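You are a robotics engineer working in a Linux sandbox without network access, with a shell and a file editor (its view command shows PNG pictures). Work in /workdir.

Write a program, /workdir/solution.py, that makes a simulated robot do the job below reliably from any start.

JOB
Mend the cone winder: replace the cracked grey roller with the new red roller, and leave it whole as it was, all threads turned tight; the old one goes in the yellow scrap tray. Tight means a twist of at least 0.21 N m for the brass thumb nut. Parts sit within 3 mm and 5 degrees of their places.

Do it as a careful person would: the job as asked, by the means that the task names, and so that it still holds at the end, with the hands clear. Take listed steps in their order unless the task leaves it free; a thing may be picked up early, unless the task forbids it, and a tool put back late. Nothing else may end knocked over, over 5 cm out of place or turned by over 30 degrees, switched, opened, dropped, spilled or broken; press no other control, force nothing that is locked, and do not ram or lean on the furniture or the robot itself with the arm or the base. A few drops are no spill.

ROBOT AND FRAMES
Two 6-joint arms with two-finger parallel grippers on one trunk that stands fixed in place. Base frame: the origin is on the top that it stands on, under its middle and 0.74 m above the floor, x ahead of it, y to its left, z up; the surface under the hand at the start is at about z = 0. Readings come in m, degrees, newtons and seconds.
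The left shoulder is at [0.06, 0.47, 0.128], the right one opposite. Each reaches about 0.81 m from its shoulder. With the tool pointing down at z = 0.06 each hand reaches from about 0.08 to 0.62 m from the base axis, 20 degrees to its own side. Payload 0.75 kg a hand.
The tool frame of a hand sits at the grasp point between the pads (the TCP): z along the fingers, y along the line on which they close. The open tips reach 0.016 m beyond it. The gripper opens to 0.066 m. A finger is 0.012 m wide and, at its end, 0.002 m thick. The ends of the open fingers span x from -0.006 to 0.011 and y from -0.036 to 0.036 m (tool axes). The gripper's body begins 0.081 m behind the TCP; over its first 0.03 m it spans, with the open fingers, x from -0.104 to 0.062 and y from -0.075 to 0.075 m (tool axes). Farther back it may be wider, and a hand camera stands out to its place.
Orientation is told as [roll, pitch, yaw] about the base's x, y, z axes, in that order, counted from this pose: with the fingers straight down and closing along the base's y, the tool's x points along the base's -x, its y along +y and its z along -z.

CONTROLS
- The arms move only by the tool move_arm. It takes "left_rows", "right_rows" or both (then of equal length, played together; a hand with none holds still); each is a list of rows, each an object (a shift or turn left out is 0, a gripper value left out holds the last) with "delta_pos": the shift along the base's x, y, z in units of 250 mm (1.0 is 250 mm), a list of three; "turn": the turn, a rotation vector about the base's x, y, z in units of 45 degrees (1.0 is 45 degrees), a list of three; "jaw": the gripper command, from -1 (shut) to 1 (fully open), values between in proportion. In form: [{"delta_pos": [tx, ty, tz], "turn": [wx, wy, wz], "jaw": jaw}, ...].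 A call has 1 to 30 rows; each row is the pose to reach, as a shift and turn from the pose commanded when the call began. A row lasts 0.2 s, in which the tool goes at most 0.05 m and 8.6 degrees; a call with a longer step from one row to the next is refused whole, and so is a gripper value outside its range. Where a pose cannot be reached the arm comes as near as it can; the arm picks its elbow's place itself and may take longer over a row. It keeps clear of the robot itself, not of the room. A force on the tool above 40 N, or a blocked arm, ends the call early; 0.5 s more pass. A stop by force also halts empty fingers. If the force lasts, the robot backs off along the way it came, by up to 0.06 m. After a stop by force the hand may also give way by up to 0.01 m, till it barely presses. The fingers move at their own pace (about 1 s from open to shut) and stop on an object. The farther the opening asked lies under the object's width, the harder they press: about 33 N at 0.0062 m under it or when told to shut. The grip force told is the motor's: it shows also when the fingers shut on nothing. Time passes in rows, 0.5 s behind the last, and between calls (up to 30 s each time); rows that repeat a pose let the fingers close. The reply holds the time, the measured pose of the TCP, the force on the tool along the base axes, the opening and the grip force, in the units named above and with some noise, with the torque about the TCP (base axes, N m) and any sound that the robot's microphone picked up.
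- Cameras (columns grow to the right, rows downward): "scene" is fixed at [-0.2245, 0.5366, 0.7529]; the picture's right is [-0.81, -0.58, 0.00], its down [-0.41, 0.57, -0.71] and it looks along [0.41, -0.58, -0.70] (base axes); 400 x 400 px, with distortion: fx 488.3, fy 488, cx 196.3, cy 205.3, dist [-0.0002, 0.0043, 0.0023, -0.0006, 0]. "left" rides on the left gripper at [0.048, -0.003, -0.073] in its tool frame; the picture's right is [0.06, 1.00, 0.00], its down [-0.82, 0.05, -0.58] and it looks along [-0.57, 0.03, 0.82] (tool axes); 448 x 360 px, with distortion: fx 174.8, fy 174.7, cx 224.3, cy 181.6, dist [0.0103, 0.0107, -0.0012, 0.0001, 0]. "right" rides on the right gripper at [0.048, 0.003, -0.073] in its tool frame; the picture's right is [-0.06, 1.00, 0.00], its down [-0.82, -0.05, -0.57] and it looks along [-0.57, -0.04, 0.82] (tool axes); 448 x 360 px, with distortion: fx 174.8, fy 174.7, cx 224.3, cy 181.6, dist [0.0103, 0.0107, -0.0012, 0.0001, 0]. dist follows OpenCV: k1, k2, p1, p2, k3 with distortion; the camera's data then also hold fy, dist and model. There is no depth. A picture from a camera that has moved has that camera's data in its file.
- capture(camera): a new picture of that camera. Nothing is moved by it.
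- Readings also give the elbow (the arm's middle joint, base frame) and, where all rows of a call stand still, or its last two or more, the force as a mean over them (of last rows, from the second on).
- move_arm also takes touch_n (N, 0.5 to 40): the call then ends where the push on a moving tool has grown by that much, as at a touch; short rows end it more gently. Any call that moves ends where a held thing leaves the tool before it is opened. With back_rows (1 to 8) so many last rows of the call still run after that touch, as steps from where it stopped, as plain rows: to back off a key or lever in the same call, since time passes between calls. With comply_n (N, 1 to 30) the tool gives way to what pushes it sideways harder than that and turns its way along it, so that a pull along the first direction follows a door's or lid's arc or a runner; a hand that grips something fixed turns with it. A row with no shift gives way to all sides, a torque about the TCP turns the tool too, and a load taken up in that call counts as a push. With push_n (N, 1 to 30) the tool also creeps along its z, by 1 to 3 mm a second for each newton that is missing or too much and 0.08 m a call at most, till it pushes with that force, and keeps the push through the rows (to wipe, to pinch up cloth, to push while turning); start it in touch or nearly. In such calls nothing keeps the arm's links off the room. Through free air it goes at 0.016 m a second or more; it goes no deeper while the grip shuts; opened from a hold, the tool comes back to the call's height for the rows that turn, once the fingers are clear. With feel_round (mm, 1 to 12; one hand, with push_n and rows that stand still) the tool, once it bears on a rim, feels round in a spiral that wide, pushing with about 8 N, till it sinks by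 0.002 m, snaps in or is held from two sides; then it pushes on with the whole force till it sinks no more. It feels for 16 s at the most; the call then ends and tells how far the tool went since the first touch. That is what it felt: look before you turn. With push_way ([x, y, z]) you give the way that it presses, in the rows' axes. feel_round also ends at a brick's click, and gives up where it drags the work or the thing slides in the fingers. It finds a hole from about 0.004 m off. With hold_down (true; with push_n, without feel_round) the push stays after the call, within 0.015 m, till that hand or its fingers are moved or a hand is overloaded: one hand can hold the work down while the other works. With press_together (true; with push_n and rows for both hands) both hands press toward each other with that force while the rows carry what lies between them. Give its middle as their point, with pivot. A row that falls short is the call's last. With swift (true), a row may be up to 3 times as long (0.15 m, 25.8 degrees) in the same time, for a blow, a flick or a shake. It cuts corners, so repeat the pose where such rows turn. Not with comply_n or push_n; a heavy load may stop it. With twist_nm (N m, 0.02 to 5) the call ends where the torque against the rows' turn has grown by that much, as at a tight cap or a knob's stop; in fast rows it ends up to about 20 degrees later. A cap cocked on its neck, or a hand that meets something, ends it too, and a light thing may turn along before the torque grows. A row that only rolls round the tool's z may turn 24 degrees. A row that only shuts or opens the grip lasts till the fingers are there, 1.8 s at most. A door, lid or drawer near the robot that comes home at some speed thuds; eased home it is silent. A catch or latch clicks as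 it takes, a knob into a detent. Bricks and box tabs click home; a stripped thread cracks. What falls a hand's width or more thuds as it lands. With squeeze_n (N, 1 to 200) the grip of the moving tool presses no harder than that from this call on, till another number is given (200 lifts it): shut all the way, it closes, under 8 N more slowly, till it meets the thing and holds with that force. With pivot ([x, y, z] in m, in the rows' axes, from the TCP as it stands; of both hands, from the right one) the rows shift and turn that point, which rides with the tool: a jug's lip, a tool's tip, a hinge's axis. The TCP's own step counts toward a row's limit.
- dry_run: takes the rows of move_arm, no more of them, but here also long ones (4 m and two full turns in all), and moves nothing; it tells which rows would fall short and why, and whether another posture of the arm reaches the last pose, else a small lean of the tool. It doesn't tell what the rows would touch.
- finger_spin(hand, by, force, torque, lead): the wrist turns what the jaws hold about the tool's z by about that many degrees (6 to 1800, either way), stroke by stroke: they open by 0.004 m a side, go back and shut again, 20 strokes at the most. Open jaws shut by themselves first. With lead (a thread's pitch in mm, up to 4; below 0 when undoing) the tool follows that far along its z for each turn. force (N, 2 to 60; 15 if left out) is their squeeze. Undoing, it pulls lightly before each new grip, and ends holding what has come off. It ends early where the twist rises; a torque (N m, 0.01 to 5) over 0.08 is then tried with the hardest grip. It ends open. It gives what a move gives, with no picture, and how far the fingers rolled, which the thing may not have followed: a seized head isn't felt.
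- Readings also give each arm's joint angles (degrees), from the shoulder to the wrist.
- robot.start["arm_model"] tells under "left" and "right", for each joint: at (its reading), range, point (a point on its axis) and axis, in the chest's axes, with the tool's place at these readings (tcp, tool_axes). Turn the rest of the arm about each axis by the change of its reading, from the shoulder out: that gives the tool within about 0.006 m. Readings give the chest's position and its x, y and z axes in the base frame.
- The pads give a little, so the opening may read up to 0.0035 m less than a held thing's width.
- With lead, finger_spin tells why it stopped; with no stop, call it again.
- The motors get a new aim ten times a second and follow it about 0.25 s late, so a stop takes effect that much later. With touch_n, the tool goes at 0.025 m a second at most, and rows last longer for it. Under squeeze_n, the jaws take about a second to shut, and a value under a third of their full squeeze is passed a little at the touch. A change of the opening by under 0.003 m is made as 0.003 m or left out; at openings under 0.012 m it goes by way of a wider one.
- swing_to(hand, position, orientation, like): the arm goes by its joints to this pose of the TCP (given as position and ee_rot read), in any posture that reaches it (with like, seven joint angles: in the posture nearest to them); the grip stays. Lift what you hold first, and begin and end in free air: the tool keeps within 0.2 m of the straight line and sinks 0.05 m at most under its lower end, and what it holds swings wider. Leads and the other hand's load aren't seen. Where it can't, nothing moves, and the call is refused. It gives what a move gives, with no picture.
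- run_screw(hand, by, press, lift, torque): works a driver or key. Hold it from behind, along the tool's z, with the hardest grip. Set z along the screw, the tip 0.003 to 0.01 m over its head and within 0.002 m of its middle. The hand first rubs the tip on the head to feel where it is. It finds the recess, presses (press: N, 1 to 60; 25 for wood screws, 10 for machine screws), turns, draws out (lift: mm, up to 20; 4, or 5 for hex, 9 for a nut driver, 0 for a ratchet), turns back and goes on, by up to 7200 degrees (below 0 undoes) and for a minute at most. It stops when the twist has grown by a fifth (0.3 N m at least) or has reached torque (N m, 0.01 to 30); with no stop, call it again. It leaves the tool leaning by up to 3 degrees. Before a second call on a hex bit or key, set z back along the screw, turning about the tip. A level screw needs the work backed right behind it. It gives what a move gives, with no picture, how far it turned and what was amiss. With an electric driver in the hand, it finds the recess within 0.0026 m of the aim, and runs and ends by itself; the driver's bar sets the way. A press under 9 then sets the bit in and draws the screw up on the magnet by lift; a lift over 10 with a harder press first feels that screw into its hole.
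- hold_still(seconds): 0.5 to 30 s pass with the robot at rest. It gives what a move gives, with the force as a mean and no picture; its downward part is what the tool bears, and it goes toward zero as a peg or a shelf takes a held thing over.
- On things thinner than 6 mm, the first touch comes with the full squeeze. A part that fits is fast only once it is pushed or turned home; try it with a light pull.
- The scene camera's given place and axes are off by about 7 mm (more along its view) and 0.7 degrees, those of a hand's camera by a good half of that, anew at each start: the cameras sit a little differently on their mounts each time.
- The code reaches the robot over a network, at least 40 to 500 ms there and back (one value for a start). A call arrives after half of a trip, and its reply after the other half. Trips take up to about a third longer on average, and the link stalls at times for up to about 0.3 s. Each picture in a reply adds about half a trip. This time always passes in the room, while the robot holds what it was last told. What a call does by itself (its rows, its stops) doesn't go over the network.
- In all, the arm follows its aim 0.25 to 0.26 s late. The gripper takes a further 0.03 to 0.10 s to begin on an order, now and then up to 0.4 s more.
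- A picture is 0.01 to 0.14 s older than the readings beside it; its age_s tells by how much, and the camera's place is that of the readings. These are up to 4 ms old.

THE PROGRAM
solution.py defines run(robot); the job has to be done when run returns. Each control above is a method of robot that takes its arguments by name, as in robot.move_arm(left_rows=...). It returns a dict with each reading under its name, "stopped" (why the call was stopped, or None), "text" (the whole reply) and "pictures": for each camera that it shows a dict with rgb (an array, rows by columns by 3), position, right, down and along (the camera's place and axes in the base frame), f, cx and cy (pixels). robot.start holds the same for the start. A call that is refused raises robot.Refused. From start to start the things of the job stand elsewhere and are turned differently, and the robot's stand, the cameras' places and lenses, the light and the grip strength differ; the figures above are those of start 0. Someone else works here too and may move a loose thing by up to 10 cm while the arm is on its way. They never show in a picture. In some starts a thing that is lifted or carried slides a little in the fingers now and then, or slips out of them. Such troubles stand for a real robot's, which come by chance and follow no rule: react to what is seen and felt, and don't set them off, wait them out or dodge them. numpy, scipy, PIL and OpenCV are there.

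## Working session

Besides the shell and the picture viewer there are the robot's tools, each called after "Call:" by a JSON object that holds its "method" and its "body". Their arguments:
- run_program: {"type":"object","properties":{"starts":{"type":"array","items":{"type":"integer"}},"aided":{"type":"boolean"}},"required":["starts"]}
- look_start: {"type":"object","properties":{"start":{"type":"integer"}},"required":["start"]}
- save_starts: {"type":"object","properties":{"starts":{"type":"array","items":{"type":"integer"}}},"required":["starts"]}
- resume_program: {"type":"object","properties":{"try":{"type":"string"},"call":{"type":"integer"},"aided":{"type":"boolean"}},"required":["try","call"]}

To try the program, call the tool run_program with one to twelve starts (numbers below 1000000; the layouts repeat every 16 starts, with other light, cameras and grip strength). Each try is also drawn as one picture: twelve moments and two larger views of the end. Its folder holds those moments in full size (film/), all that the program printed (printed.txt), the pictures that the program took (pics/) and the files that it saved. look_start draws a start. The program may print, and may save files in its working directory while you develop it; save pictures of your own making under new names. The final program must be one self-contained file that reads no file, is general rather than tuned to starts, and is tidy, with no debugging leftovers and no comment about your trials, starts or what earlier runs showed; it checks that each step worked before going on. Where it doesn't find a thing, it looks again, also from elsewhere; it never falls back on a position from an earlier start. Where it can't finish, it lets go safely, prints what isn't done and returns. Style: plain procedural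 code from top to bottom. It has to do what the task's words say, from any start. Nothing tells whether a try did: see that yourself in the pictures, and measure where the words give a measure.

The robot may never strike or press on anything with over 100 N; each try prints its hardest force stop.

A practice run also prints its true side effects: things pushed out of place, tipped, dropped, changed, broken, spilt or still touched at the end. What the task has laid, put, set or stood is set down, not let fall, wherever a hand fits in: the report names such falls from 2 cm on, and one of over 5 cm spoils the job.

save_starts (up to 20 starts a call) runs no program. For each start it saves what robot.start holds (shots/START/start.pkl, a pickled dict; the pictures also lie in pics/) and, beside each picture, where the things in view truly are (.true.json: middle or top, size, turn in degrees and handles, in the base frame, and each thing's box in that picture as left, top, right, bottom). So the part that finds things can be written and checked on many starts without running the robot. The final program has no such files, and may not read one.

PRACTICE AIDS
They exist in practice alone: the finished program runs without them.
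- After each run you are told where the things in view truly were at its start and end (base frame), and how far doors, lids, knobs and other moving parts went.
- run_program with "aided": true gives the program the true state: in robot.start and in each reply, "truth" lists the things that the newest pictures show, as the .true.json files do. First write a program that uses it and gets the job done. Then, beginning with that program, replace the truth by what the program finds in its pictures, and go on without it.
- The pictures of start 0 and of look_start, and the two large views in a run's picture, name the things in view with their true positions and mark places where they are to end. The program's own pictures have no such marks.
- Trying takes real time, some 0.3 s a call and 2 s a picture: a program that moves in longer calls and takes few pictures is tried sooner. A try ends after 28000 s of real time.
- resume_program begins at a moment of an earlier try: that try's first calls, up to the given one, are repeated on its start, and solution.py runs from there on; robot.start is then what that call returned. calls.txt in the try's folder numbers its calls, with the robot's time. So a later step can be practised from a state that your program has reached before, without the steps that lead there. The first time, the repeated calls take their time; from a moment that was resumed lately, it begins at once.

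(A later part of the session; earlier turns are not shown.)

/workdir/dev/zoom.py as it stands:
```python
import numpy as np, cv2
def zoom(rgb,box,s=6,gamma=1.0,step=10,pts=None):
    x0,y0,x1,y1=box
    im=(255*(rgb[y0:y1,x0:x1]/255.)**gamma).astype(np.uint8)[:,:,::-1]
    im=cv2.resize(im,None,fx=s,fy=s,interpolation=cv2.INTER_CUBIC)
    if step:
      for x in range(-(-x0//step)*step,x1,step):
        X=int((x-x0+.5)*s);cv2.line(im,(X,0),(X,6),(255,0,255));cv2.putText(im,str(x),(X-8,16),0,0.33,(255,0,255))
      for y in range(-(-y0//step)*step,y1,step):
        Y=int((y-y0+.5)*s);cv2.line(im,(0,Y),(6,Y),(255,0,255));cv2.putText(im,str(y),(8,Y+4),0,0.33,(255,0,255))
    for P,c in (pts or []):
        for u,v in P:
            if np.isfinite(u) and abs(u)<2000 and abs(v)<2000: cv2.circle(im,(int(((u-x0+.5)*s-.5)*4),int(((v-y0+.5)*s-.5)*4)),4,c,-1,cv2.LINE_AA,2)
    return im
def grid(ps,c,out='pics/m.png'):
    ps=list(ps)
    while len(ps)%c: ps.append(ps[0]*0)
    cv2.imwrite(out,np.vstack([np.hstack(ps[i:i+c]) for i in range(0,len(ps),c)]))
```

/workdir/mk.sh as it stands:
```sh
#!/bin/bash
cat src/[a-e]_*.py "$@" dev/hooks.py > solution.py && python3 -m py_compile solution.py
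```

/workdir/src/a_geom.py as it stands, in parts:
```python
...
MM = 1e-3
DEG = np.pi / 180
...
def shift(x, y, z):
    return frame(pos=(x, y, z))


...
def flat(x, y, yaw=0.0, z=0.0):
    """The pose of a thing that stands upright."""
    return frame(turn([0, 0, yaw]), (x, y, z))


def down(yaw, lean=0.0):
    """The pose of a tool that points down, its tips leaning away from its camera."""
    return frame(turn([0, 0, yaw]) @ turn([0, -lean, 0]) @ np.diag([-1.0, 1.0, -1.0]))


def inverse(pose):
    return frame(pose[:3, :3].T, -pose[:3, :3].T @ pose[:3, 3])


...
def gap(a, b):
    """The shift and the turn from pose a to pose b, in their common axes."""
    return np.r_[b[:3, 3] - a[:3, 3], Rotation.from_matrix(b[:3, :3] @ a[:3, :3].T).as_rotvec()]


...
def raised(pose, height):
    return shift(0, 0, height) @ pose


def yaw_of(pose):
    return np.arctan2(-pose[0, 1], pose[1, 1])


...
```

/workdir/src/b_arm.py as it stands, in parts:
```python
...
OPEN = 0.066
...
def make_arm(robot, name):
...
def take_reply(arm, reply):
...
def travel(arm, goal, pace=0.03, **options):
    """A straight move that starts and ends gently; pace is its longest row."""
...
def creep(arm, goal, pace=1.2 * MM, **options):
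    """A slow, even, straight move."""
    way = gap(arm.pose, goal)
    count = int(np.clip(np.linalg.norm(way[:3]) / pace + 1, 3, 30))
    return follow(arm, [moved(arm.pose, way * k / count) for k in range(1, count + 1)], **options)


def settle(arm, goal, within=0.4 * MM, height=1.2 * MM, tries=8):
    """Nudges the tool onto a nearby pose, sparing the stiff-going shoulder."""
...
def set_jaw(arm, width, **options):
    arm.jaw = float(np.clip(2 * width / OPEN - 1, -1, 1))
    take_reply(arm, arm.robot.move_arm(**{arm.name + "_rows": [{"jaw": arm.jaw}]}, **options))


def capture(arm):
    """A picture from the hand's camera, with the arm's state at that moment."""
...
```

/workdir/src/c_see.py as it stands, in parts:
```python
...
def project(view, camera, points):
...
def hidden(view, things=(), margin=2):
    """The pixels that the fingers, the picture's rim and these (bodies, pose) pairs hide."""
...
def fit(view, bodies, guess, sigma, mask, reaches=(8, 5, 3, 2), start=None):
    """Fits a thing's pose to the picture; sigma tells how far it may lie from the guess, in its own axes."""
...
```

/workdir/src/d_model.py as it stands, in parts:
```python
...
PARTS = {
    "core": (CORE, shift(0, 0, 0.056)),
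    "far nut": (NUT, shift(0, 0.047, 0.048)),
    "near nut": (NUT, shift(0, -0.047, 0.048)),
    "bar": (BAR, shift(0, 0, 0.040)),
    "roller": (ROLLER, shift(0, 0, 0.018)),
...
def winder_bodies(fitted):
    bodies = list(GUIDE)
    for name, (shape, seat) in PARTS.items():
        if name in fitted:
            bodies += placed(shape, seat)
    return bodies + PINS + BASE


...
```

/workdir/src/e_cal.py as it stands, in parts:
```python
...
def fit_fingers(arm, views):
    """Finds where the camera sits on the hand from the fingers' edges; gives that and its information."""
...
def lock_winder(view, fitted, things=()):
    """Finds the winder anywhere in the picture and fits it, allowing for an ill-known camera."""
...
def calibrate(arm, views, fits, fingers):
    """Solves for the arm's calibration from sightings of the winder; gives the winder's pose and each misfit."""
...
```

Call:
{"method": "run_program", "body": {"starts": [0,8,13]}}

```text
start 0: the program ran to its end; ended at 192 s after 118 calls; force stops 0; side effects: none; picture: runs/008_start0/film.png
truly, at the start (base frame, m): blue winder base middle [0.163, 0.037, 0.052], turned -79.0 degrees; crank wheel middle [0.155, 0.082, 0.043], turned -79.0 degrees; new red roller middle [0.213, -0.262, 0.03], turned -116.0 degrees; bridge bar middle [0.169, 0.01, 0.044], turned -79.0 degrees; cream winding core middle [0.169, 0.01, 0.099], turned -79.0 degrees; brass thumb nut middle [0.122, 0.002, 0.055], turned -79.0 degrees; brass thumb nut middle [0.215, 0.019, 0.055], turned -79.0 degrees; cracked grey roller middle [0.169, 0.01, 0.042], turned -79.0 degrees; scrap top [0.16, 0.291, 0.004], turned -92.0 degrees; cone winder leaflet middle [0.43, -0.08, 0.133], turned -85.0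 degrees; spares board middle [0.213, -0.262, 0.003], turned -116.0 degrees; yellow scrap tray middle [0.16, 0.291, 0.013], turned -92.0 degrees
truly, at the end (base frame, m): blue winder base middle [0.163, 0.037, 0.052], turned -79.0 degrees; crank wheel middle [0.155, 0.082, 0.043], turned -79.0 degrees; new red roller middle [0.213, -0.262, 0.03], turned -116.0 degrees; bridge bar middle [0.169, 0.01, 0.044], turned -79.0 degrees; cream winding core middle [0.331, -0.497, 0.043], turned -179.0 degrees; brass thumb nut middle [0.122, 0.002, 0.055], turned -79.0 degrees; brass thumb nut middle [0.215, 0.019, 0.055], turned -79.0 degrees; cracked grey roller middle [0.169, 0.01, 0.042], turned -79.0 degrees; scrap top [0.16, 0.291, 0.004], turned -92.0 degrees; cone winder leaflet middle [0.43, -0.08, 0.133], turned -85.0 degrees; yellow scrap tray middle [0.16, 0.291, 0.013], turned -92.0 degrees; spares board middle [0.213, -0.262, 0.003], turned -116.0 degrees; blue towel middle [0.29, 0.566, 0.026], its own corners [[0.234, 0.48, 0.009], [0.267, 0.535, 0.001], [0.325, 0.65, 0.001], [0.23, 0.53, 0.014]], 16% lying open
 0.9] [0.   0.29 0.08] cal [-2.2 -1.6  0.9] [-0.27  0.21 -0.02] [-0.   -0.91  0.66 -1.57 -0.63 -1.97  0.    0.02  0.04  0.46  0.33 -0.  ] [173.17   7.55] -80.26616998197116 [4.1  1.99 1.41 1.   3.21 0.81 1.76]
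travel miss [ 1.1 -2.6  6. ] [0.58 0.19 0.06]
      fit call [19] nb 20 share 0.91 n 330  d [ 0.9  0.8 -0.3] [0.16 0.08 0.04]
fingers [-3.6 -1.6  0.9] [0.   0.29 0.08] cal [-1.5 -1.6  1. ] [-0.2   0.16  0.  ] [-0.   -0.95  0.71 -1.52 -0.59 -2.24  0.    0.03  0.05  0.22  0.32  0.  ] [172.64   6.63] -80.00082764556758 [5.86 1.75 1.33 0.97 3.15 1.02 0.87 0.91]
travel miss [-0.7 -2.2 -2.7] [ 0.88 -1.46  0.1 ]
      fit call [21] nb 20 share 0.93 n 296  d [ 0.2 -0.5 -0.9] [-0.02  0.17  0.09]
fingers [-3.6 -1.6  0.9] [-0.01  0.27  0.07] cal [-1.6 -1.6  0.9] [-0.18  0.17  0.  ] [ 0.   -0.93  0.69 -1.52 -0.58 -2.3   0.    0.03  0.04  0.21  0.16 -0.  ] [172.67   6.81] -79.93133210064542 [5.73 1.74 1.42 1.21 3.18 0.93 0.95 1.   1.73]
[-1.6  2.5 -2.8] [-0.3  -0.56 -0.06]
False 8 [ 0.5  0.4 -0. ] [-0.17 -0.14  0.04]
True 5 [-0.  -0.2 -0.3] [-0.18 -0.04 -0.14]
True 3 [-0.2  0.1  0.7] [0.5  0.06 0.34]
False 8 [ 0.  -0.3 -0.9] [ 0.96 -0.28 -0.02]
False 8 [-0.1 -0.6  0.6] [0.11 0.   0.05]
True 2 [ 0.1 -0.2 -0.5] [ 0.42 -0.05  0.04]
      fit call [61] nb 20 share 0.94 n 396  d [ 0.4 -0.1  0.1] [ 0.02 -0.2  -0.04]
[ 1.1  1.6 -2.5] [-0.38 -0.09 -0.24]
[0.1 1.7 2.8] [ 0.3  -0.01  0.2 ]
False 8 [-0.5  0.1 -0.3] [0.1  0.06 0.01]
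0.0347 18.3 [ 0.7 -0.2  1.5] [-0.09 -0.06  0.1 ] [2.7 6.  0. ]
[ 0.1 -0.8 -0.7] [ 0.11 -0.03  0.05] [-3.3 -9.3 -8.7] 0.0347
[-0.  -0.6 -0.1] [0.31 0.   0.09] [-3.8 -8.2 -9. ] 0.0347
[ 0.2 -1.   0.4] [ 0.26 -0.3  -0.27] [-1.1 -1.  -9.2] 0.0347
[-0.1 -1.7 -2.2] [-0.37 -0.09 -0.34] [-1.2 -2.6 -9.1] 0.0347
[ 1.2 -0.1 -0.1] [0.03 0.33 0.17] [1.6 0.2 6. ] 0.0347
[ 0.2 -0.   0.1] [-0.01 -0.27  0.17] [-11.9   2.5  -0.1] 0.0347
[-0.4  0.1 -0.1] [-0.02 -0.27  0.05] [1.6 1.4 6. ] 0.0347
[ 0.2  0.2 -2.2] [-0.02 -0.17 -0.06] [ 3.7 -0.2 14.4] 0.0347
      fit call [97] nb 17 share 0.88 n 352  d [0.3 0.1 0. ] [ 0.   -0.03  0.01]
      fit call [101] nb 17 share 0.79 n 301  d [-0.1 -0.5  1. ] [ 0.08 -0.13 -0.11]
      fit call [105] nb 17 share 0.80 n 299  d [0.3 0.3 0.3] [-0.01 -0.08  0.08]
      fit call [109] nb 17 share 0.86 n 305  d [ 0.4  1.2 -0.3] [ 0.01 -0.13 -0.24]
      fit call [113] nb 17 share 0.79 n 322  d [0.2 1.1 0.2] [-0.02  0.17 -0.02]
      fit call [117] nb 17 share 0.84 n 442  d [-0.1  0.5  0.6] [-0.02  0.06 -0.01]
cpu 3.5 calls 118 pics 22

start 8: the program ran to its end; ended at 162 s after 105 calls; force stops 0; side effects: none; picture: runs/008_start8/film.png
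truly, at the start (base frame, m): blue winder base middle [0.166, 0.008, 0.052], turned -92.0 degrees; crank wheel middle [0.168, 0.053, 0.043], turned -92.0 degrees; new red roller middle [0.114, -0.26, 0.03], turned -107.0 degrees; bridge bar middle [0.165, -0.02, 0.044], turned -92.0 degrees; cream winding core middle [0.165, -0.02, 0.099], turned -92.0 degrees; brass thumb nut middle [0.118, -0.018, 0.055], turned -92.0 degrees; brass thumb nut middle [0.212, -0.022, 0.055], turned -92.0 degrees; cracked grey roller middle [0.165, -0.02, 0.042], turned -92.0 degrees; scrap top [0.195, 0.311, 0.004], turned -78.0 degrees; cone winder leaflet middle [0.418, -0.001, 0.133], turned -92.0 degrees; yellow scrap tray middle [0.195, 0.311, 0.013], turned -78.0 degrees; spares board middle [0.114, -0.26, 0.003], turned -107.0 degrees
truly, at the end (base frame, m): blue winder base middle [0.166, 0.008, 0.052], turned -92.0 degrees; crank wheel middle [0.168, 0.053, 0.043], turned -92.0 degrees; new red roller middle [0.114, -0.26, 0.03], turned -107.0 degrees; bridge bar middle [0.165, -0.02, 0.044], turned -92.0 degrees; brass thumb nut middle [0.118, -0.018, 0.055], turned -92.0 degrees; brass thumb nut middle [0.212, -0.022, 0.055], turned -92.0 degrees; cracked grey roller middle [0.165, -0.02, 0.042], turned -92.0 degrees; scrap top [0.195, 0.311, 0.004], turned -78.0 degrees; cone winder leaflet middle [0.418, -0.001, 0.133], turned -92.0 degrees; spares board middle [0.114, -0.26, 0.003], turned -107.0 degrees; yellow scrap tray middle [0.195, 0.311, 0.013], turned -78.0 degrees; blue towel middle [0.29, 0.566, 0.026], its own corners [[0.234, 0.48, 0.009], [0.267, 0.535, 0.001], [0.325, 0.65, 0.001], [0.23, 0.53, 0.014]], 16% lying open
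[-0.21  0.05  0.07] cal [-5.9  7.5  0.7] [-0.1  -0.11  0.11] [-0.   -0.95  0.35 -0.73 -2.98  1.07  0.    0.04  0.04  0.37  0.28  0.  ] [179.58 -22.17] -93.10453934201288 [5.69 1.65 1.3  2.04 2.98 0.87 1.76]
travel miss [ 0.9 -2.2  7.8] [ 1.35  0.19 -0.08]
      fit call [19] nb 20 share 0.97 n 361  d [ 0.2 -0.1 -0.4] [ 0.11  0.26 -0.02]
fingers [-7.9  7.1  0.5] [-0.21  0.05  0.07] cal [-5.4  7.8  0.7] [-0.04 -0.19  0.15] [-0.   -0.91  0.32 -0.68 -2.89  0.95  0.    0.03  0.04  0.42  0.29  0.  ] [179.02 -22.63] -93.02431950740792 [6.94 1.46 1.33 2.05 2.74 0.89 1.04 1.15]
travel miss [-0.  -1.1 -2.8] [ 0.86 -1.72 -0.16]
      fit call [21] nb 20 share 0.91 n 242  d [ 0.1 -0.3 -0.8] [-0.03  0.36 -0.  ]
fingers [-7.9  7.1  0.5] [-0.21  0.02  0.01] cal [-5.4  7.8  0.7] [-0.04 -0.18  0.11] [-0.   -0.88  0.29 -0.69 -2.87  0.96  0.    0.04  0.03  0.38  0.19  0.  ] [179.13 -22.43] -92.99513317936746 [6.8  1.42 1.43 2.23 2.65 0.95 1.11 1.16 1.89]
[-1.6  2.4 -1.4] [-0.44 -0.1   0.  ]
True 2 [ 0.1  0.  -0.2] [-0.05 -0.04 -0.09]
True 3 [-0.  -0.   0.7] [ 0.14 -0.15  0.21]
True 4 [-0.3  0.  -0.4] [ 0.06 -0.02 -0.1 ]
False 8 [-0.2 -0.2 -0.2] [ 0.64 -0.17  0.32]
True 1 [-0.2  0.3  0.2] [ 0.25 -0.06  0.22]
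True 1 [-0.3 -0.2 -1.1] [ 0.16 -0.02  0.01]
      fit call [51] nb 20 share 0.94 n 357  d [ 0.4 -0.3  0.1] [-0.05 -0.15 -0.1 ]
[-1.1  1.3 -2.3] [-0.19  0.12 -0.1 ]
[1.7 0.6 0.5] [ 0.2   0.08 -0.03]
True 5 [-0.2 -0.2  0.1] [ 0.2  -0.01 -0.12]
0.0346 19.4 [-0.5 -0.1 -0.4] [ 0.2   0.   -0.22] [-0.7  1.4  0. ]
[0.2 0.1 4.5] [ 0.4   0.08 -0.11] [ 1.1 -0.7 -7.3] 0.0346
[0.6 0.2 3.9] [ 0.49 -0.03  0.21] [ -1.2  -1.5 -11.4] 0.0346
[-0.2 -0.6 -3.4] [-0.2  -0.08 -0.06] [ 0.4  2.  -6.6] 0.0346
[ 0.3 -0.5 -0.9] [-0.   -0.28 -0.14] [-0.3 -5.2 -9.6] 0.0346
[-0.1 -0.6  0.5] [-0.02  0.04  0.02] [2.4 0.1 6.3] 0.0346
[0.5 0.1 0.9] [-0.02  0.04  0.01] [3.2 0.3 7.4] 0.0346
[0.2 0.1 0.2] [-0.02  0.04  0.01] [3.5 0.  8.4] 0.0346
[-1.6  0.4 -3.2] [0.06 0.64 0.19] [ 1.9 -1.8 24.7] 0.0346
      fit call [84] nb 17 share 0.91 n 345  d [ 0.3 -0.3  0.2] [0.06 0.01 0.01]
      fit call [88] nb 17 share 0.74 n 262  d [-0.2 -0.9  0.8] [ 0.   -0.13 -0.17]
      fit call [92] nb 17 share 0.77 n 294  d [0.  0.5 0.4] [ 0.05 -0.14  0.1 ]
      fit call [96] nb 17 share 0.81 n 300  d [-0.1  1.2 -0.1] [ 0.05 -0.05 -0.17]
      fit call [100] nb 17 share 0.86 n 335  d [-0.2  1.2  0.7] [-0.04  0.17 -0.2 ]
      fit call [104] nb 17 share 0.85 n 440  d [-0.2  0.2  0.8] [0.07 0.13 0.  ]
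cpu 3.4 calls 105 pics 22

start 13: the program ran to its end; ended at 151 s after 99 calls; force stops 0; side effects: none; picture: runs/008_start13/film.png
truly, at the start (base frame, m): blue winder base middle [0.184, -0.122, 0.052], turned -89.0 degrees; crank wheel middle [0.183, -0.077, 0.043], turned -89.0 degrees; new red roller middle [0.161, -0.335, 0.03], turned -55.0 degrees; bridge bar middle [0.184, -0.149, 0.044], turned -89.0 degrees; cream winding core middle [0.184, -0.149, 0.099], turned -89.0 degrees; brass thumb nut middle [0.137, -0.15, 0.055], turned -89.0 degrees; brass thumb nut middle [0.231, -0.148, 0.055], turned -89.0 degrees; cracked grey roller middle [0.184, -0.149, 0.042], turned -89.0 degrees; scrap top [0.104, 0.218, 0.004], turned -130.0 degrees; blue towel middle [0.29, 0.466, 0.026], its own corners [[0.234, 0.38, 0.009], [0.267, 0.435, 0.001], [0.325, 0.55, 0.001], [0.23, 0.43, 0.014]], 16% lying open; spares board middle [0.161, -0.335, 0.003], turned -55.0 degrees; cone winder leaflet middle [0.417, -0.056, 0.133], turned -94.0 degrees
truly, at the end (base frame, m): blue winder base middle [0.184, -0.122, 0.052], turned -89.0 degrees; crank wheel middle [0.183, -0.077, 0.043], turned -89.0 degrees; new red roller middle [0.161, -0.335, 0.03], turned -55.0 degrees; bridge bar middle [0.184, -0.149, 0.044], turned -89.0 degrees; cream winding core middle [0.337, -0.495, 0.043], turned -178.0 degrees; brass thumb nut middle [0.137, -0.15, 0.055], turned -89.0 degrees; brass thumb nut middle [0.231, -0.148, 0.055], turned -89.0 degrees; cracked grey roller middle [0.184, -0.149, 0.042], turned -89.0 degrees; scrap top [0.104, 0.218, 0.004], turned -130.0 degrees; spares board middle [0.161, -0.335, 0.003], turned -55.0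 degrees; cone winder leaflet middle [0.417, -0.056, 0.133], turned -94.0 degrees; blue towel middle [0.29, 0.466, 0.026], its own corners [[0.234, 0.38, 0.009], [0.267, 0.435, 0.001], [0.325, 0.55, 0.001], [0.23, 0.43, 0.014]], 16% lying open; yellow scrap tray middle [0.104, 0.218, 0.013], turned -130.0 degrees
 [-0.08  0.37  0.06] cal [-0.3  2.3 -2.1] [-0.06  0.42  0.05] [-0.   -0.4   0.27 -3.06  0.65  1.09  0.    0.02  0.03  0.38  0.45  0.  ] [ 185.94 -153.7 ] -90.43265124881889 [7.42 1.15 0.6  1.1  1.54 0.93 1.37]
travel miss [-1.1 -1.5  4.5] [ 0.87 -0.33 -0.21]
      fit call [19] nb 20 share 0.97 n 349  d [ 1.   0.8 -0.3] [0.01 0.01 0.05]
fingers [-2.9  2.2 -1.9] [-0.08  0.37  0.06] cal [ 0.4  2.2 -2. ] [-0.02  0.37  0.05] [-0.   -0.53  0.36 -3.04  0.7   0.82  0.    0.02  0.04  0.17  0.47 -0.  ] [ 185.24 -154.83] -90.15821385656342 [9.34 1.   0.42 1.02 1.5  0.99 0.72 0.72]
travel miss [ 1.5 -0.4 -2.5] [ 0.31 -1.43 -0.15]
      fit call [21] nb 20 share 0.92 n 272  d [ 0.4 -0.5 -0.3] [-0.08 -0.06  0.03]
fingers [-2.9  2.2 -1.8] [-0.08  0.36  0.06] cal [ 0.4  2.2 -1.9] [-0.01  0.36  0.05] [-0.   -0.48  0.33 -3.04  0.7   0.77  0.    0.02  0.03  0.15  0.3   0.  ] [ 185.33 -154.59] -90.09528144125892 [9.48 1.08 0.46 1.11 1.59 0.75 0.89 0.79 0.89]
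[-0.8  0.9 -1.3] [-0.14 -0.22  0.1 ]
True 3 [0.3 0.2 0.6] [ 0.04 -0.11 -0.01]
True 3 [0.3 0.1 0.5] [-0.36  0.18 -0.05]
True 7 [-0.1 -0.4 -0.6] [ 0.03 -0.   -0.12]
True 2 [ 0.1 -0.3 -0.8] [ 0.04  0.09 -0.1 ]
True 2 [-0.2 -0.1  0.2] [0.15 0.08 0.08]
True 5 [-0.   0.2 -0.3] [-0.07 -0.1  -0.01]
      fit call [49] nb 20 share 0.95 n 377  d [ 0.6 -0.3  0.1] [ 0.05 -0.07  0.05]
[0.5 1.9 0.3] [-0.06 -0.08 -0.32]
[0.5 0.4 0.8] [ 0.1  -0.12 -0.05]
True 1 [ 0.2  0.2 -0.9] [0.19 0.   0.37]
0.034 19.1 [-0.7 -0.1 -1.1] [ 0.2  -0.    0.27] [-3.8 -8.9  0.2]
[-0.3 -0.6  3.6] [0.49 0.12 0.22] [  2.8   1.6 -11. ] 0.034
[-0.  -0.1  0.7] [-0.17  0.13 -0.11] [ 1.6  4.  -7.3] 0.034
[-0.1  0.2 -0.6] [-0.06  0.16 -0.12] [  0.5   1.2 -10.5] 0.034
[ 0.7  0.9 -0.9] [-0.16 -0.12  0.25] [ 1.2  0.7 -9.8] 0.034
[-0.9  0.5  1.7] [0.03 0.29 0.14] [-1.2 -0.5  5. ] 0.034
[-1.   0.5  0.8] [0.01 0.19 0.12] [ 1.5 -0.2  6.6] 0.034
[-1.9  0.6 -0.8] [-0.01  0.39  0.08] [ 4.7 -1.5 13.6] 0.034
[-2.2  1.  -3.7] [0.08 0.79 0.16] [-0.9 -2.4 22.9] 0.034
      fit call [78] nb 17 share 0.91 n 360  d [ 0.5 -0.   0.3] [ 0.03 -0.05 -0.08]
      fit call [82] nb 17 share 0.79 n 300  d [ 0.4 -0.4  0.5] [ 0.07 -0.11 -0.04]
      fit call [86] nb 17 share 0.87 n 335  d [ 0.6  0.2 -0.1] [-0.06 -0.1   0.04]
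      fit call [90] nb 17 share 0.88 n 293  d [ 0.5  1.  -0.3] [ 0.07 -0.1  -0.18]
      fit call [94] nb 17 share 0.71 n 284  d [ 0.1  1.1 -0.2] [ 0.01  0.03 -0.06]
      fit call [98] nb 17 share 0.88 n 445  d [-0.2  0.6  0.3] [ 0.06  0.02 -0.03]
cpu 3.7 calls 99 pics 22
```

```bash
cd /workdir && cat runs/008_start8/printed.txt | head -40; ls runs/008_start8/pics; cat mont.py
```

```text
1.6831832
      fit call [4] nb 20 share 0.92 n 214  d [ -5.6  -4.5 -11.1] [-1.75 -3.45 -2.04]
travel miss [-0.3  1.9  1.5] [ 0.65 -0.14 -0.09]
      fit call [6] nb 20 share 0.93 n 283  d [-1.8  3.6 -7.2] [-1.62 -3.65 -0.15]
fingers [-7.8  7.1  0.8] [-0.21 -0.04  0.04] cal [-7.7  7.1  0.8] [-0.16 -0.08  0.02] [ 0.   -0.29 -0.95 -0.85 -2.6   0.29  0.    0.05  0.05  0.3   0.31 -0.  ] [180.53 -15.88] -92.36952636209013 [0.32 0.11]
travel miss [ 1.3 -0.8  0.7] [ 0.36  0.19 -0.2 ]
      fit call [8] nb 20 share 0.80 n 230  d [-0.3  0.2  1.6] [ 0.08 -0.19  0.18]
fingers [-7.8  7.1  0.8] [-0.21 -0.04  0.04] cal [-7.6  7.2  1. ] [-0.1  -0.15  0.05] [ 0.   -1.12  0.46 -0.72 -3.01  0.74  0.    0.03  0.05  0.3   0.28  0.  ] [179.33 -20.69] -92.76264541140368 [0.52 1.16 1.36]
travel miss [-0.2  0.7 -0.9] [-0.31 -0.03  0.19]
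      fit call [10] nb 20 share 0.95 n 290  d [ 0.3 -0.3  1.2] [-0.07 -0.15  0.13]
fingers [-7.8  7.1  0.8] [-0.21 -0.04  0.04] cal [-7.6  7.2  1. ] [-0.07 -0.17  0.07] [ 0.   -0.59 -0.04 -0.7  -2.95  0.81  0.    0.03  0.04  0.3   0.31  0.  ] [180.1  -18.37] -92.83665880258044 [0.63 2.21 0.72 1.62]
travel miss [-1.2 -1.2 -0.9] [-0.23 -0.75  0.23]
      fit call [13] nb 20 share 0.83 n 146  d [-0.4 -1.9 -1.6] [ 0.12 -0.1   0.42]
fingers [-7.9  7.1  0.5] [-0.21  0.05  0.07] cal [-7.5  7.1  0.5] [-0.13 -0.01  0.04] [ 0.   -0.09 -0.58 -0.72 -2.99  0.47  0.    0.02  0.03  0.32  0.34  0.  ] [180.18 -15.77] -92.42013816235765 [1.1  2.19 1.23 1.94 3.2 ]
travel miss [-1.9 -0.8 -1.3] [ 0.67  0.76 -0.24]
      fit call [15] nb 20 share 0.90 n 313  d [ 1.1  1.4 -0.4] [-0.13  0.18 -0.08]
fingers [-7.9  7.1  0.5] [-0.21  0.05  0.07] cal [-7.3  7.3  0.5] [-0.21  0.01  0.05] [ 0.   -0.48 -0.11 -0.79 -3.06  1.38  0.    0.02  0.03  0.37  0.27 -0.  ] [181.14 -18.42] -93.35914199051666 [1.85 1.95 1.23 2.07 3.46 1.79]
travel miss [ 0.7 -3.1  0.7] [ 0.4   0.09 -0.26]
      fit call [17] nb 20 share 0.96 n 391  d [ 1.   0.6 -0.6] [-0.05  0.56  0.06]
fingers [-7.9  7.1  0.5] [-0.21  0.05  0.07] cal [-5.9  7.5  0.7] [-0.1  -0.11  0.11] [-0.   -0.95  0.35 -0.73 -2.98  1.07  0.    0.04  0.04  0.37  0.28  0.  ] [179.58 -22.17] -93.10453934201288 [5.69 1.65 1.3  2.04 2.98 0.87 1.76]
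travel miss [ 0.9 -2.2  7.8] [ 1.35  0.19 -0.08]
      fit call [19] nb 20 share 0.97 n 361  d [ 0.2 -0.1 -0.4] [ 0.11  0.26 -0.02]
fingers [-7.9  7.1  0.5] [-0.21  0.05  0.07] cal [-5.4  7.8  0.7] [-0.04 -0.19  0.15] [-0.   -0.91  0.32 -0.68 -2.89  0.95  0.    0.03  0.04  0.42  0.29  0.  ] [179.02 -22.63] -93.02431950740792 [6.94 1.46 1.33 2.05 2.74 0.89 1.04 1.15]
travel miss [-0.  -1.1 -2.8] [ 0.86 -1.72 -0.16]
      fit call [21] nb 20 share 0.91 n 242  d [ 0.1 -0.3 -0.8] [-0.03  0.36 -0.  ]
fingers [-7.9  7.1  0.5] [-0.21  0.02  0.01] cal [-5.4  7.8  0.7] [-0.04 -0.18  0.11] [-0.   -0.88  0.29 -0.69 -2.87  0.96  0.    0.04  0.03  0.38  0.19  0.  ] [179.13 -22.43] -92.99513317936746 [6.8  1.42 1.43 2.23 2.65 0.95 1.11 1.16 1.89]
[-1.6  2.4 -1.4] [-0.44 -0.1   0.  ]
True 2 [ 0.1  0.  -0.2] [-0.05 -0.04 -0.09]
True 3 [-0.  -0.   0.7] [ 0.14 -0.15  0.21]
True 4 [-0.3  0.  -0.4] [ 0.06 -0.02 -0.1 ]
False 8 [-0.2 -0.2 -0.2] [ 0.64 -0.17  0.32]
True 1 [-0.2  0.3  0.2] [ 0.25 -0.06  0.22]
True 1 [-0.3 -0.2 -1.1] [ 0.16 -0.02  0.01]
      fit call [51] nb 20 share 0.94 n 357  d [ 0.4 -0.3  0.1] [-0.05 -0.15 -0.1 ]
[-1.1  1.3 -2.3] [-0.19  0.12 -0.1 ]
[1.7 0.6 0.5] [ 0.2   0.08 -0.03]
True 5 [-0.2 -0.2  0.1] [ 0.2  -0.01 -0.12]
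0.0346 19.4 [-0.5 -0.1 -0.4] [ 0.2   0.   -0.22] [-0.7  1.4  0. ]
[0.2 0.1 4.5] [ 0.4   0.08 -0.11] [ 1.1 -0.7 -7.3] 0.0346
[0.6 0.2 3.9] [ 0.49 -0.03  0.21] [ -1.2  -1.5 -11.4] 0.0346
000_left.json
000_left.png
000_right.json
000_right.png
000_scene.json
000_scene.png
006_right.json
006_right.png
008_right.json
008_right.png
010_right.json
010_right.png
013_right.json
013_right.png
017_right.json
017_right.png
020_right.json
020_right.png
022_right.json
022_right.png
025_right.json
025_right.png
028_right.json
028_right.png
064_right.json
064_right.png
074_right.json
074_right.png
076_right.json
076_right.png
084_right.json
084_right.png
086_right.json
086_right.png
090_right.json
090_right.png
098_right.json
098_right.png
105_right.json
105_right.png
109_right.json
109_right.png
114_right.json
114_right.png
119_right.json
119_right.png
124_right.json
124_right.png
128_right.json
128_right.png
import sys
from PIL import Image, ImageDraw
def mont(files,out,cols=2,scale=2,rot=False,crop=None):
    ims=[Image.open(f).convert('RGB') for f in files]
    if crop: ims=[i.crop(crop) for i in ims]
    if rot: ims=[i.rotate(180) for i in ims]
    ims=[i.resize((int(i.width*scale),int(i.height*scale)),Image.LANCZOS) for i in ims]
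    w=max(i.width for i in ims);h=max(i.height for i in ims)
    W=Image.new('RGB',(w*cols,h*((len(ims)+cols-1)//cols)))
    for k,i in enumerate(ims):
        ImageDraw.Draw(i).text((3,3),files[k].split('/')[-1],fill=(255,0,255))
        W.paste(i,((k%cols)*w,(k//cols)*h))
    W.save(out)
if __name__=='__main__':
    import argparse
    a=argparse.ArgumentParser();a.add_argument('files',nargs='+');a.add_argument('-o',default='pics/m.png');a.add_argument('-c',type=int,default=2);a.add_argument('-s',type=float,default=2);a.add_argument('-r',action='store_true');a.add_argument('--crop',type=int,nargs=4)
    a=a.parse_args();mont(a.files,a.o,a.c,a.s,a.r,a.crop)
```

View /workdir/runs/008_start8/film.png

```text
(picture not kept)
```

```bash
cd /workdir && P=runs/008_start8/pics; python3 mont.py -r -c 3 -s 1.2 $P/064_right.png $P/074_right.png $P/076_right.png $P/084_right.png $P/086_right.png $P/090_right.png $P/098_right.png $P/105_right.png $P/109_right.png $P/114_right.png $P/119_right.png $P/124_right.png
```

```text
(no output)
```

View /workdir/pics/m.png

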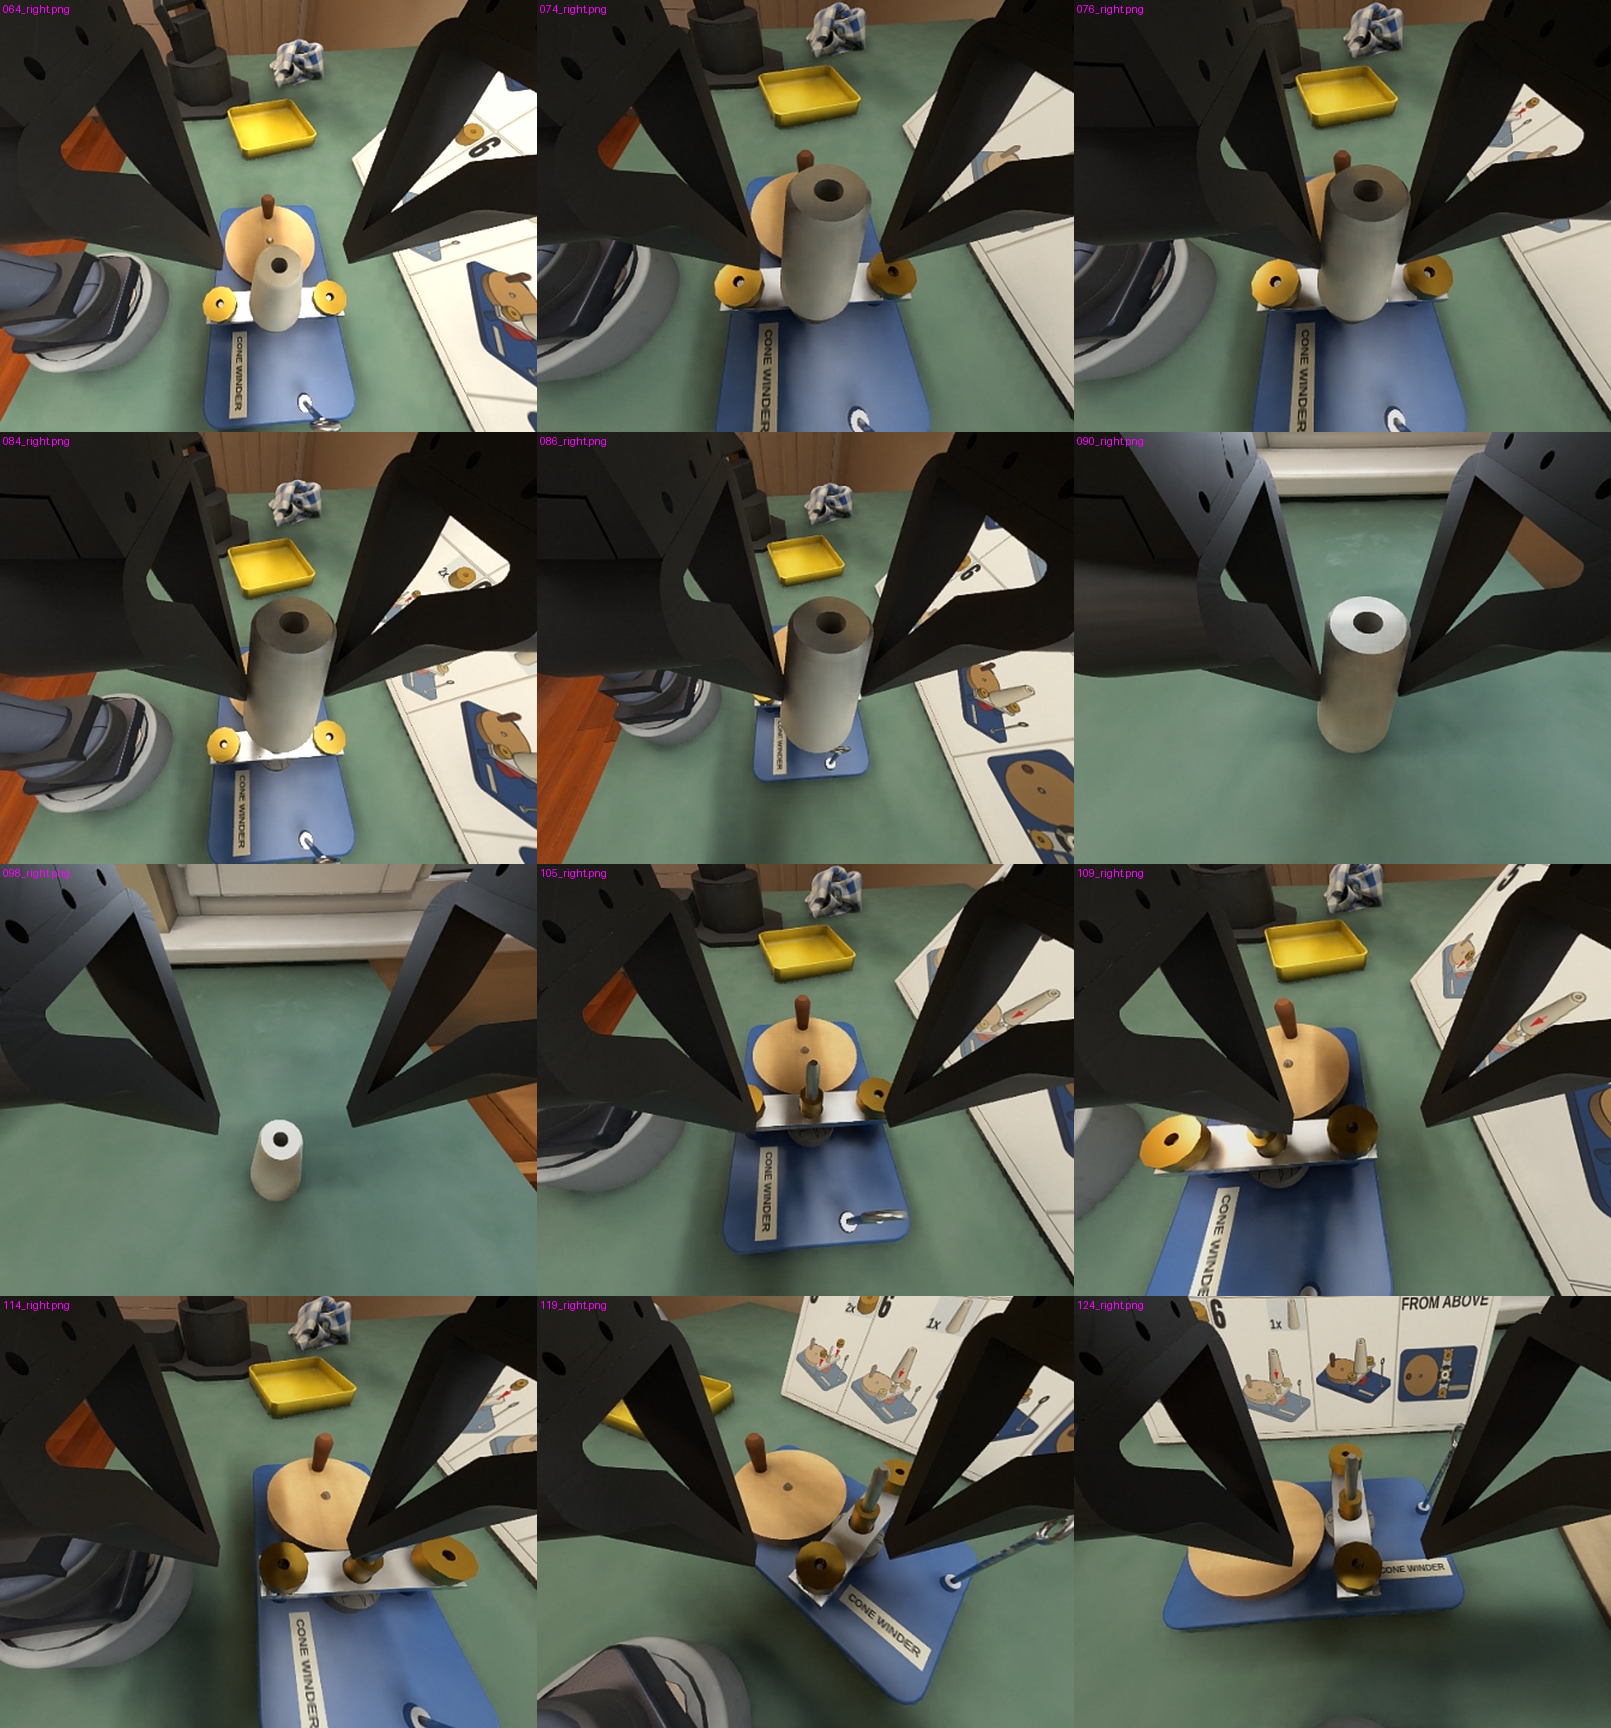

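```bash
cd /workdir && cat > dev/lib.py <<'E'
import glob,pickle,sys
src=''.join(open(f).read() for f in sorted(glob.glob('/workdir/src/[a-e]_*.py')))
exec(src)
sys.path.insert(0,'/workdir/dev')
from zoom import zoom,grid
np.set_printoptions(precision=2,suppress=True,linewidth=200)
def fmt(e): return '%s %s'%(np.round(e[:3]*1e3,1),np.round(e[3:]/DEG,2))
def load(run):
    start,LOG,FITS=pickle.load(open('/workdir/runs/%s/log.pkl'%run,'rb'))[:3]
    return start,LOG,FITS
def view_of(LOG,F):
    pic=list(LOG[F['call']-1][2]['pictures'].values())[0]
    return SimpleNamespace(picture=pic,image=pic['rgb'].astype(np.float32),camera=F['camera'],tool=F['tool'],width=F['width'])
def ring(x,y,r,z,n=24):
    a=np.arange(n)*2*np.pi/n
    return np.c_[x+r*np.cos(a),y+r*np.sin(a),z+0*a]*MM
def ray(view,cam,uv):
    p=view.picture
    K=np.array([[p['f'],0,p['cx']],[0,p['fy'],p['cy']],[0,0,1]])
    n=cv2.undistortPoints(np.array(uv,float).reshape(-1,1,2),K,np.array(p['dist']))[:,0]
    return np.c_[n,np.ones(len(n))]@cam[:3,:3].T
def around(view,cam,pt,h):
    c=project(view,cam,np.array(pt)*MM).round().astype(int)
    x0=int(np.clip(c[0]-h,0,448-2*h));y0=int(np.clip(c[1]-h,0,360-2*h))
    return (x0,y0,x0+2*h,y0+2*h)
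E
cat > /tmp/a.py <<'E'
exec(open('/workdir/dev/lib.py').read())
ims=[]
for run in ['008_start8','008_start0','008_start13']:
  s,LOG,FITS=load(run)
  for F in [FITS[-6],FITS[-3],FITS[-2],FITS[-1]]:
    v=view_of(LOG,F);cam=inverse(F['pose'])@v.camera
    pts=[(project(v,cam,ring(0,0,8,66,12)),(0,0,255)),(project(v,cam,ring(0,0,10,48,12)),(0,255,0)),(project(v,cam,ring(0,0,4,95,8)),(255,0,0))]
    ims.append(zoom(v.picture['rgb'],around(v,cam,[0,0,60],40),5,0.7,pts=pts))
grid(ims,4)
E
python3 /tmp/a.py
```

```text
(no output)
```

View /workdir/pics/m.png

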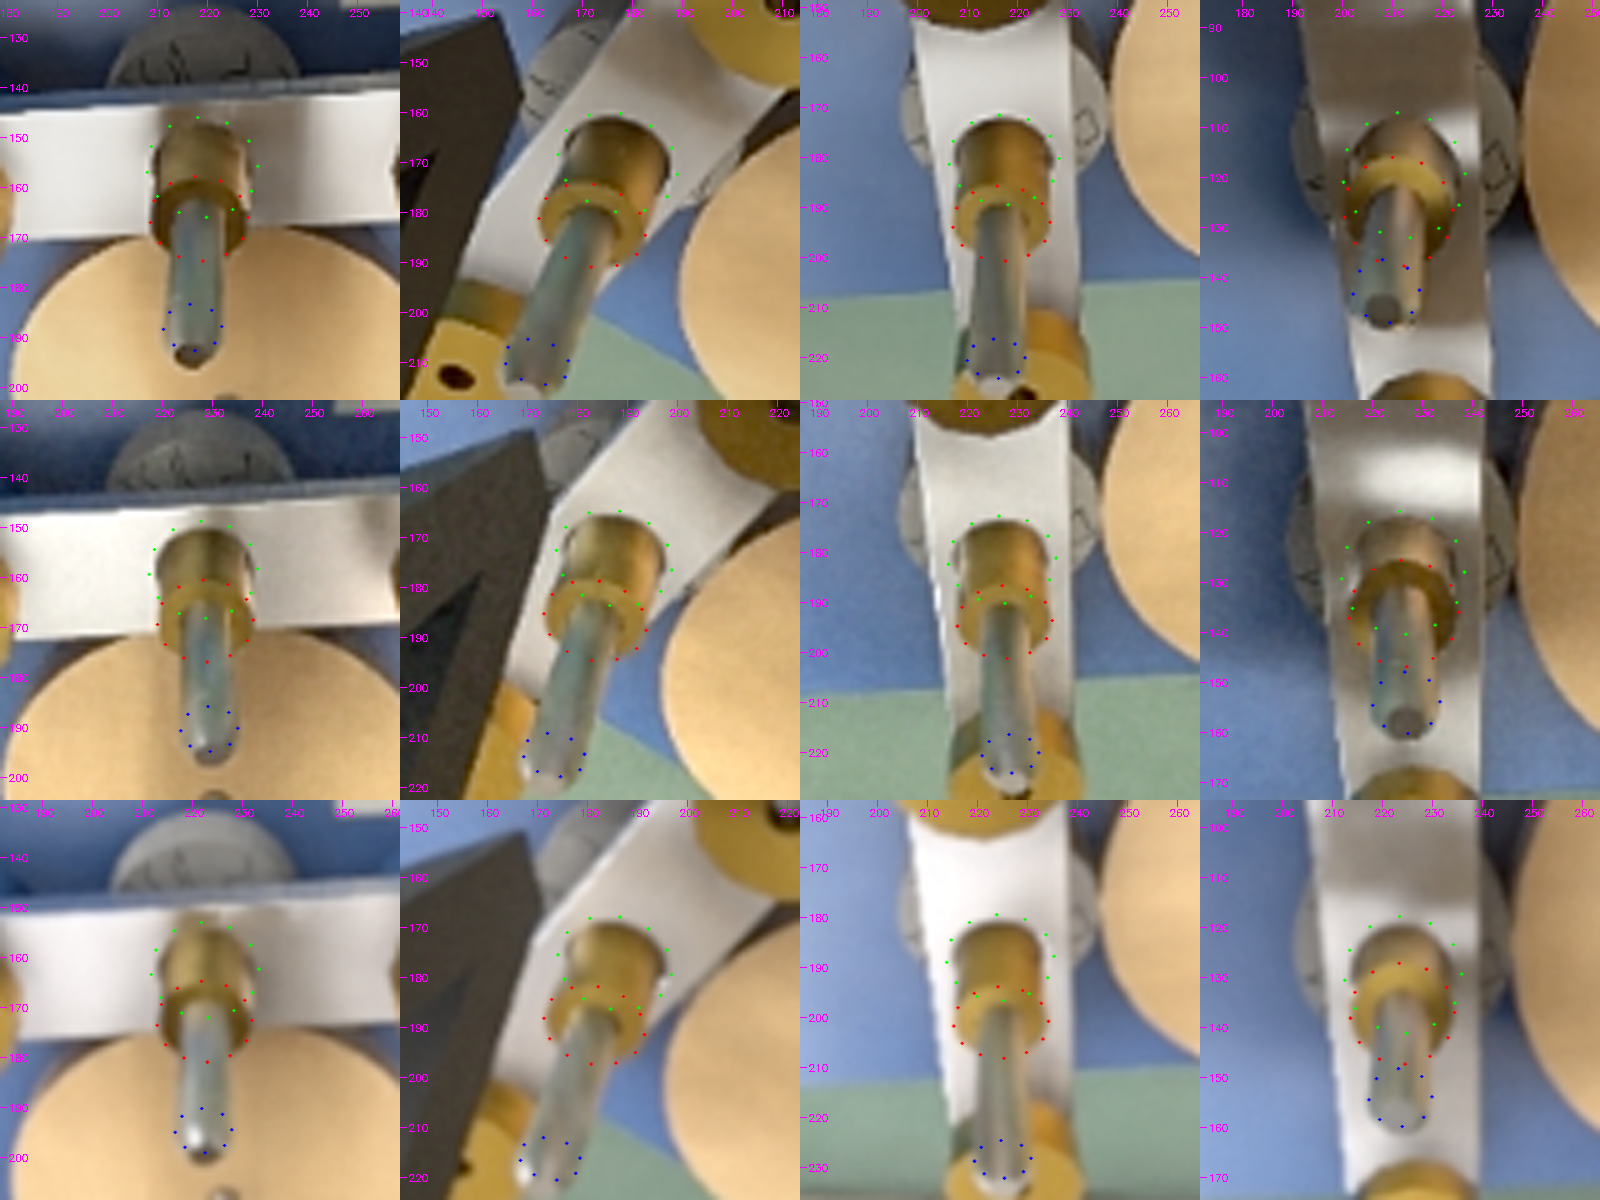

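```bash
cd /workdir && cat > dev/common.py <<'E'


def survey(arm, fitted, winder):
    views, fits = [], []
    for x, y, z, yaw, lean, w in [(0.06, 0, 0.19, 180, -12, .066), (0.10, 0, 0.125, 180, 0, .05), (0.11, 0, 0.075, 180, 0, .066), (0.09, 0.03, 0.175, 215, 0, .04), (0.02, 0.0, 0.18, 135, 0, .066),
                               (-0.02, 0.0, 0.185, 90, 0, .05), (0.0, 0.0, 0.185, 65, -15, .066), (0.05, 0, 0.22, 150, 10, .033)]:
        arm.jaw = 2 * w / OPEN - 1
        goal = winder @ shift(x, y, z) @ down(yaw * DEG, lean * DEG)
        if goal[2, 3] > arm.pose[2, 3] + 0.03 and arm.pose[2,3]<0.17: travel(arm, raised(arm.pose, goal[2, 3] - arm.pose[2, 3]))
        travel(arm, goal)
        view = capture(arm)
        k = max(1, 4 - len(views))
        f = fit(view, winder_bodies(fitted), winder, [0.003*k]*3+[1*DEG*k]*3, hidden(view, margin=3), (14, 9, 5, 3, 2, 2))
        views.append(view); fits.append(f)
        fingers = fit_fingers(arm, views) if len(views) in (1, 4, 8) else fingers
        winder, mis = calibrate(arm, views, fits, fingers)
    print('fingers', fmt(fingers[0]), 'cal', fmt(arm.cal[:6]), arm.cal[6:]/DEG, winder[:2,3]*1e3, yaw_of(winder)/DEG, mis)
    return winder

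def local(arm, fitted, winder):
    view = capture(arm)
    return fit(view, winder_bodies(fitted), winder, [0.003,0.003,0.0007,0.2*DEG,0.2*DEG,DEG], hidden(view), (5, 3, 2)).pose

def opening(robot):
    left, right = make_arm(robot, "left"), make_arm(robot, "right")
    travel(left, shift(0.25, 0.33, 0.28) @ down(-30 * DEG))
    travel(right, shift(0.2, -0.2, 0.26) @ down(0))
    travel(right, shift(0.18, -0.15, 0.25) @ down(90 * DEG, -10 * DEG))
    fitted = set(PARTS)
    view = capture(right)
    f = lock_winder(view, fitted)
    winder = flat(*f.pose[:2, 3], yaw_of(f.pose))
    winder = survey(right, fitted, winder)
    arm = right
    arm.jaw = 0.7
    travel(arm, winder @ shift(0, 0, 0.18) @ down(180 * DEG))
    goal = local(arm, fitted, winder) @ shift(0, 0, 0.118) @ down(180 * DEG)
    travel(arm, raised(goal, 0.015)); creep(arm, goal); settle(arm, goal, 0.7*MM, 2*MM, 3)
    set_jaw(arm, 0, squeeze_n=20)
    creep(arm, raised(goal, 0.045), 2*MM)
    travel(arm, raised(goal, 0.08))
    travel(arm, shift(0.33, -0.5, 0.2) @ down(0))
    goal = shift(0.33, -0.5, 0.062) @ down(0)
    travel(arm, raised(goal, 0.012)); creep(arm, goal)
    set_jaw(arm, 0.06)
    travel(arm, raised(goal, 0.13))
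    travel(arm, winder @ shift(0.03, 0, 0.16) @ down(180 * DEG))
    fitted.discard('core')
    return left, right, winder, fitted

def state(arm, ref):
    r = arm.reply; n = arm.name
    return '%s w %.1f gf %.1f F %s T %s' % (fmt(gap(ref, arm.pose)), arm.width*1e3, r[n+'_grasp_force'], arm.force, np.array(r[n+'_ft_torque']))
E
cat > dev/x2.py <<'E'

def run(robot):
    left, arm, winder, fitted = opening(robot)
    for name, y, spot in [('far nut', 0.047, (0.28, -0.45)), ('near nut', -0.047, (0.38, -0.42))]:
        arm.jaw = 2 * 0.042 / OPEN - 1
        travel(arm, winder @ shift(0, y, 0.125) @ down(135 * DEG))
        travel(arm, winder @ shift(0, y, 0.095) @ down(135 * DEG))
        goal = local(arm, fitted, winder) @ shift(0, y, 0.069) @ down(135 * DEG)
        creep(arm, goal); settle(arm, goal); print(state(arm, goal))
        capture(arm)
        set_jaw(arm, 0, squeeze_n=200); print(state(arm, goal))
        capture(arm)
        for k in range(8):
            take_reply(arm, robot.finger_spin(hand='right', by=-360, force=25, lead=-1.0)); print(state(arm, goal))
            capture(arm)
            if arm.reply['right_grasp_force'] > 5: break
        travel(arm, raised(arm.pose, 0.02)); capture(arm)
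        travel(arm, raised(arm.pose, 0.05)); capture(arm)
        travel(arm, shift(*spot, 0.14) @ down(0))
        goal = shift(*spot, 0.021) @ down(0)
        travel(arm, raised(goal, 0.012)); capture(arm); creep(arm, goal)
        set_jaw(arm, 0.05)
        travel(arm, raised(goal, 0.03)); capture(arm)
        travel(arm, raised(goal, 0.13))
        fitted.discard(name)
    for x, y, z, yaw in [(0.03, 0, 0.12, 180), (0, 0.047, 0.08, 180), (0, -0.047, 0.08, 180), (0, -0.047, 0.08, 135), (0, -0.047, 0.08, 90), (0, 0, 0.12, 90)]:
        travel(arm, winder @ shift(x, y, max(z, 0.125)) @ down(yaw * DEG))
        travel(arm, winder @ shift(x, y, z) @ down(yaw * DEG)); local(arm, fitted, winder)
        travel(arm, winder @ shift(x, y, max(z, 0.125)) @ down(yaw * DEG))
E
./mk.sh dev/common.py dev/x2.py
```

```text
(no output)
```

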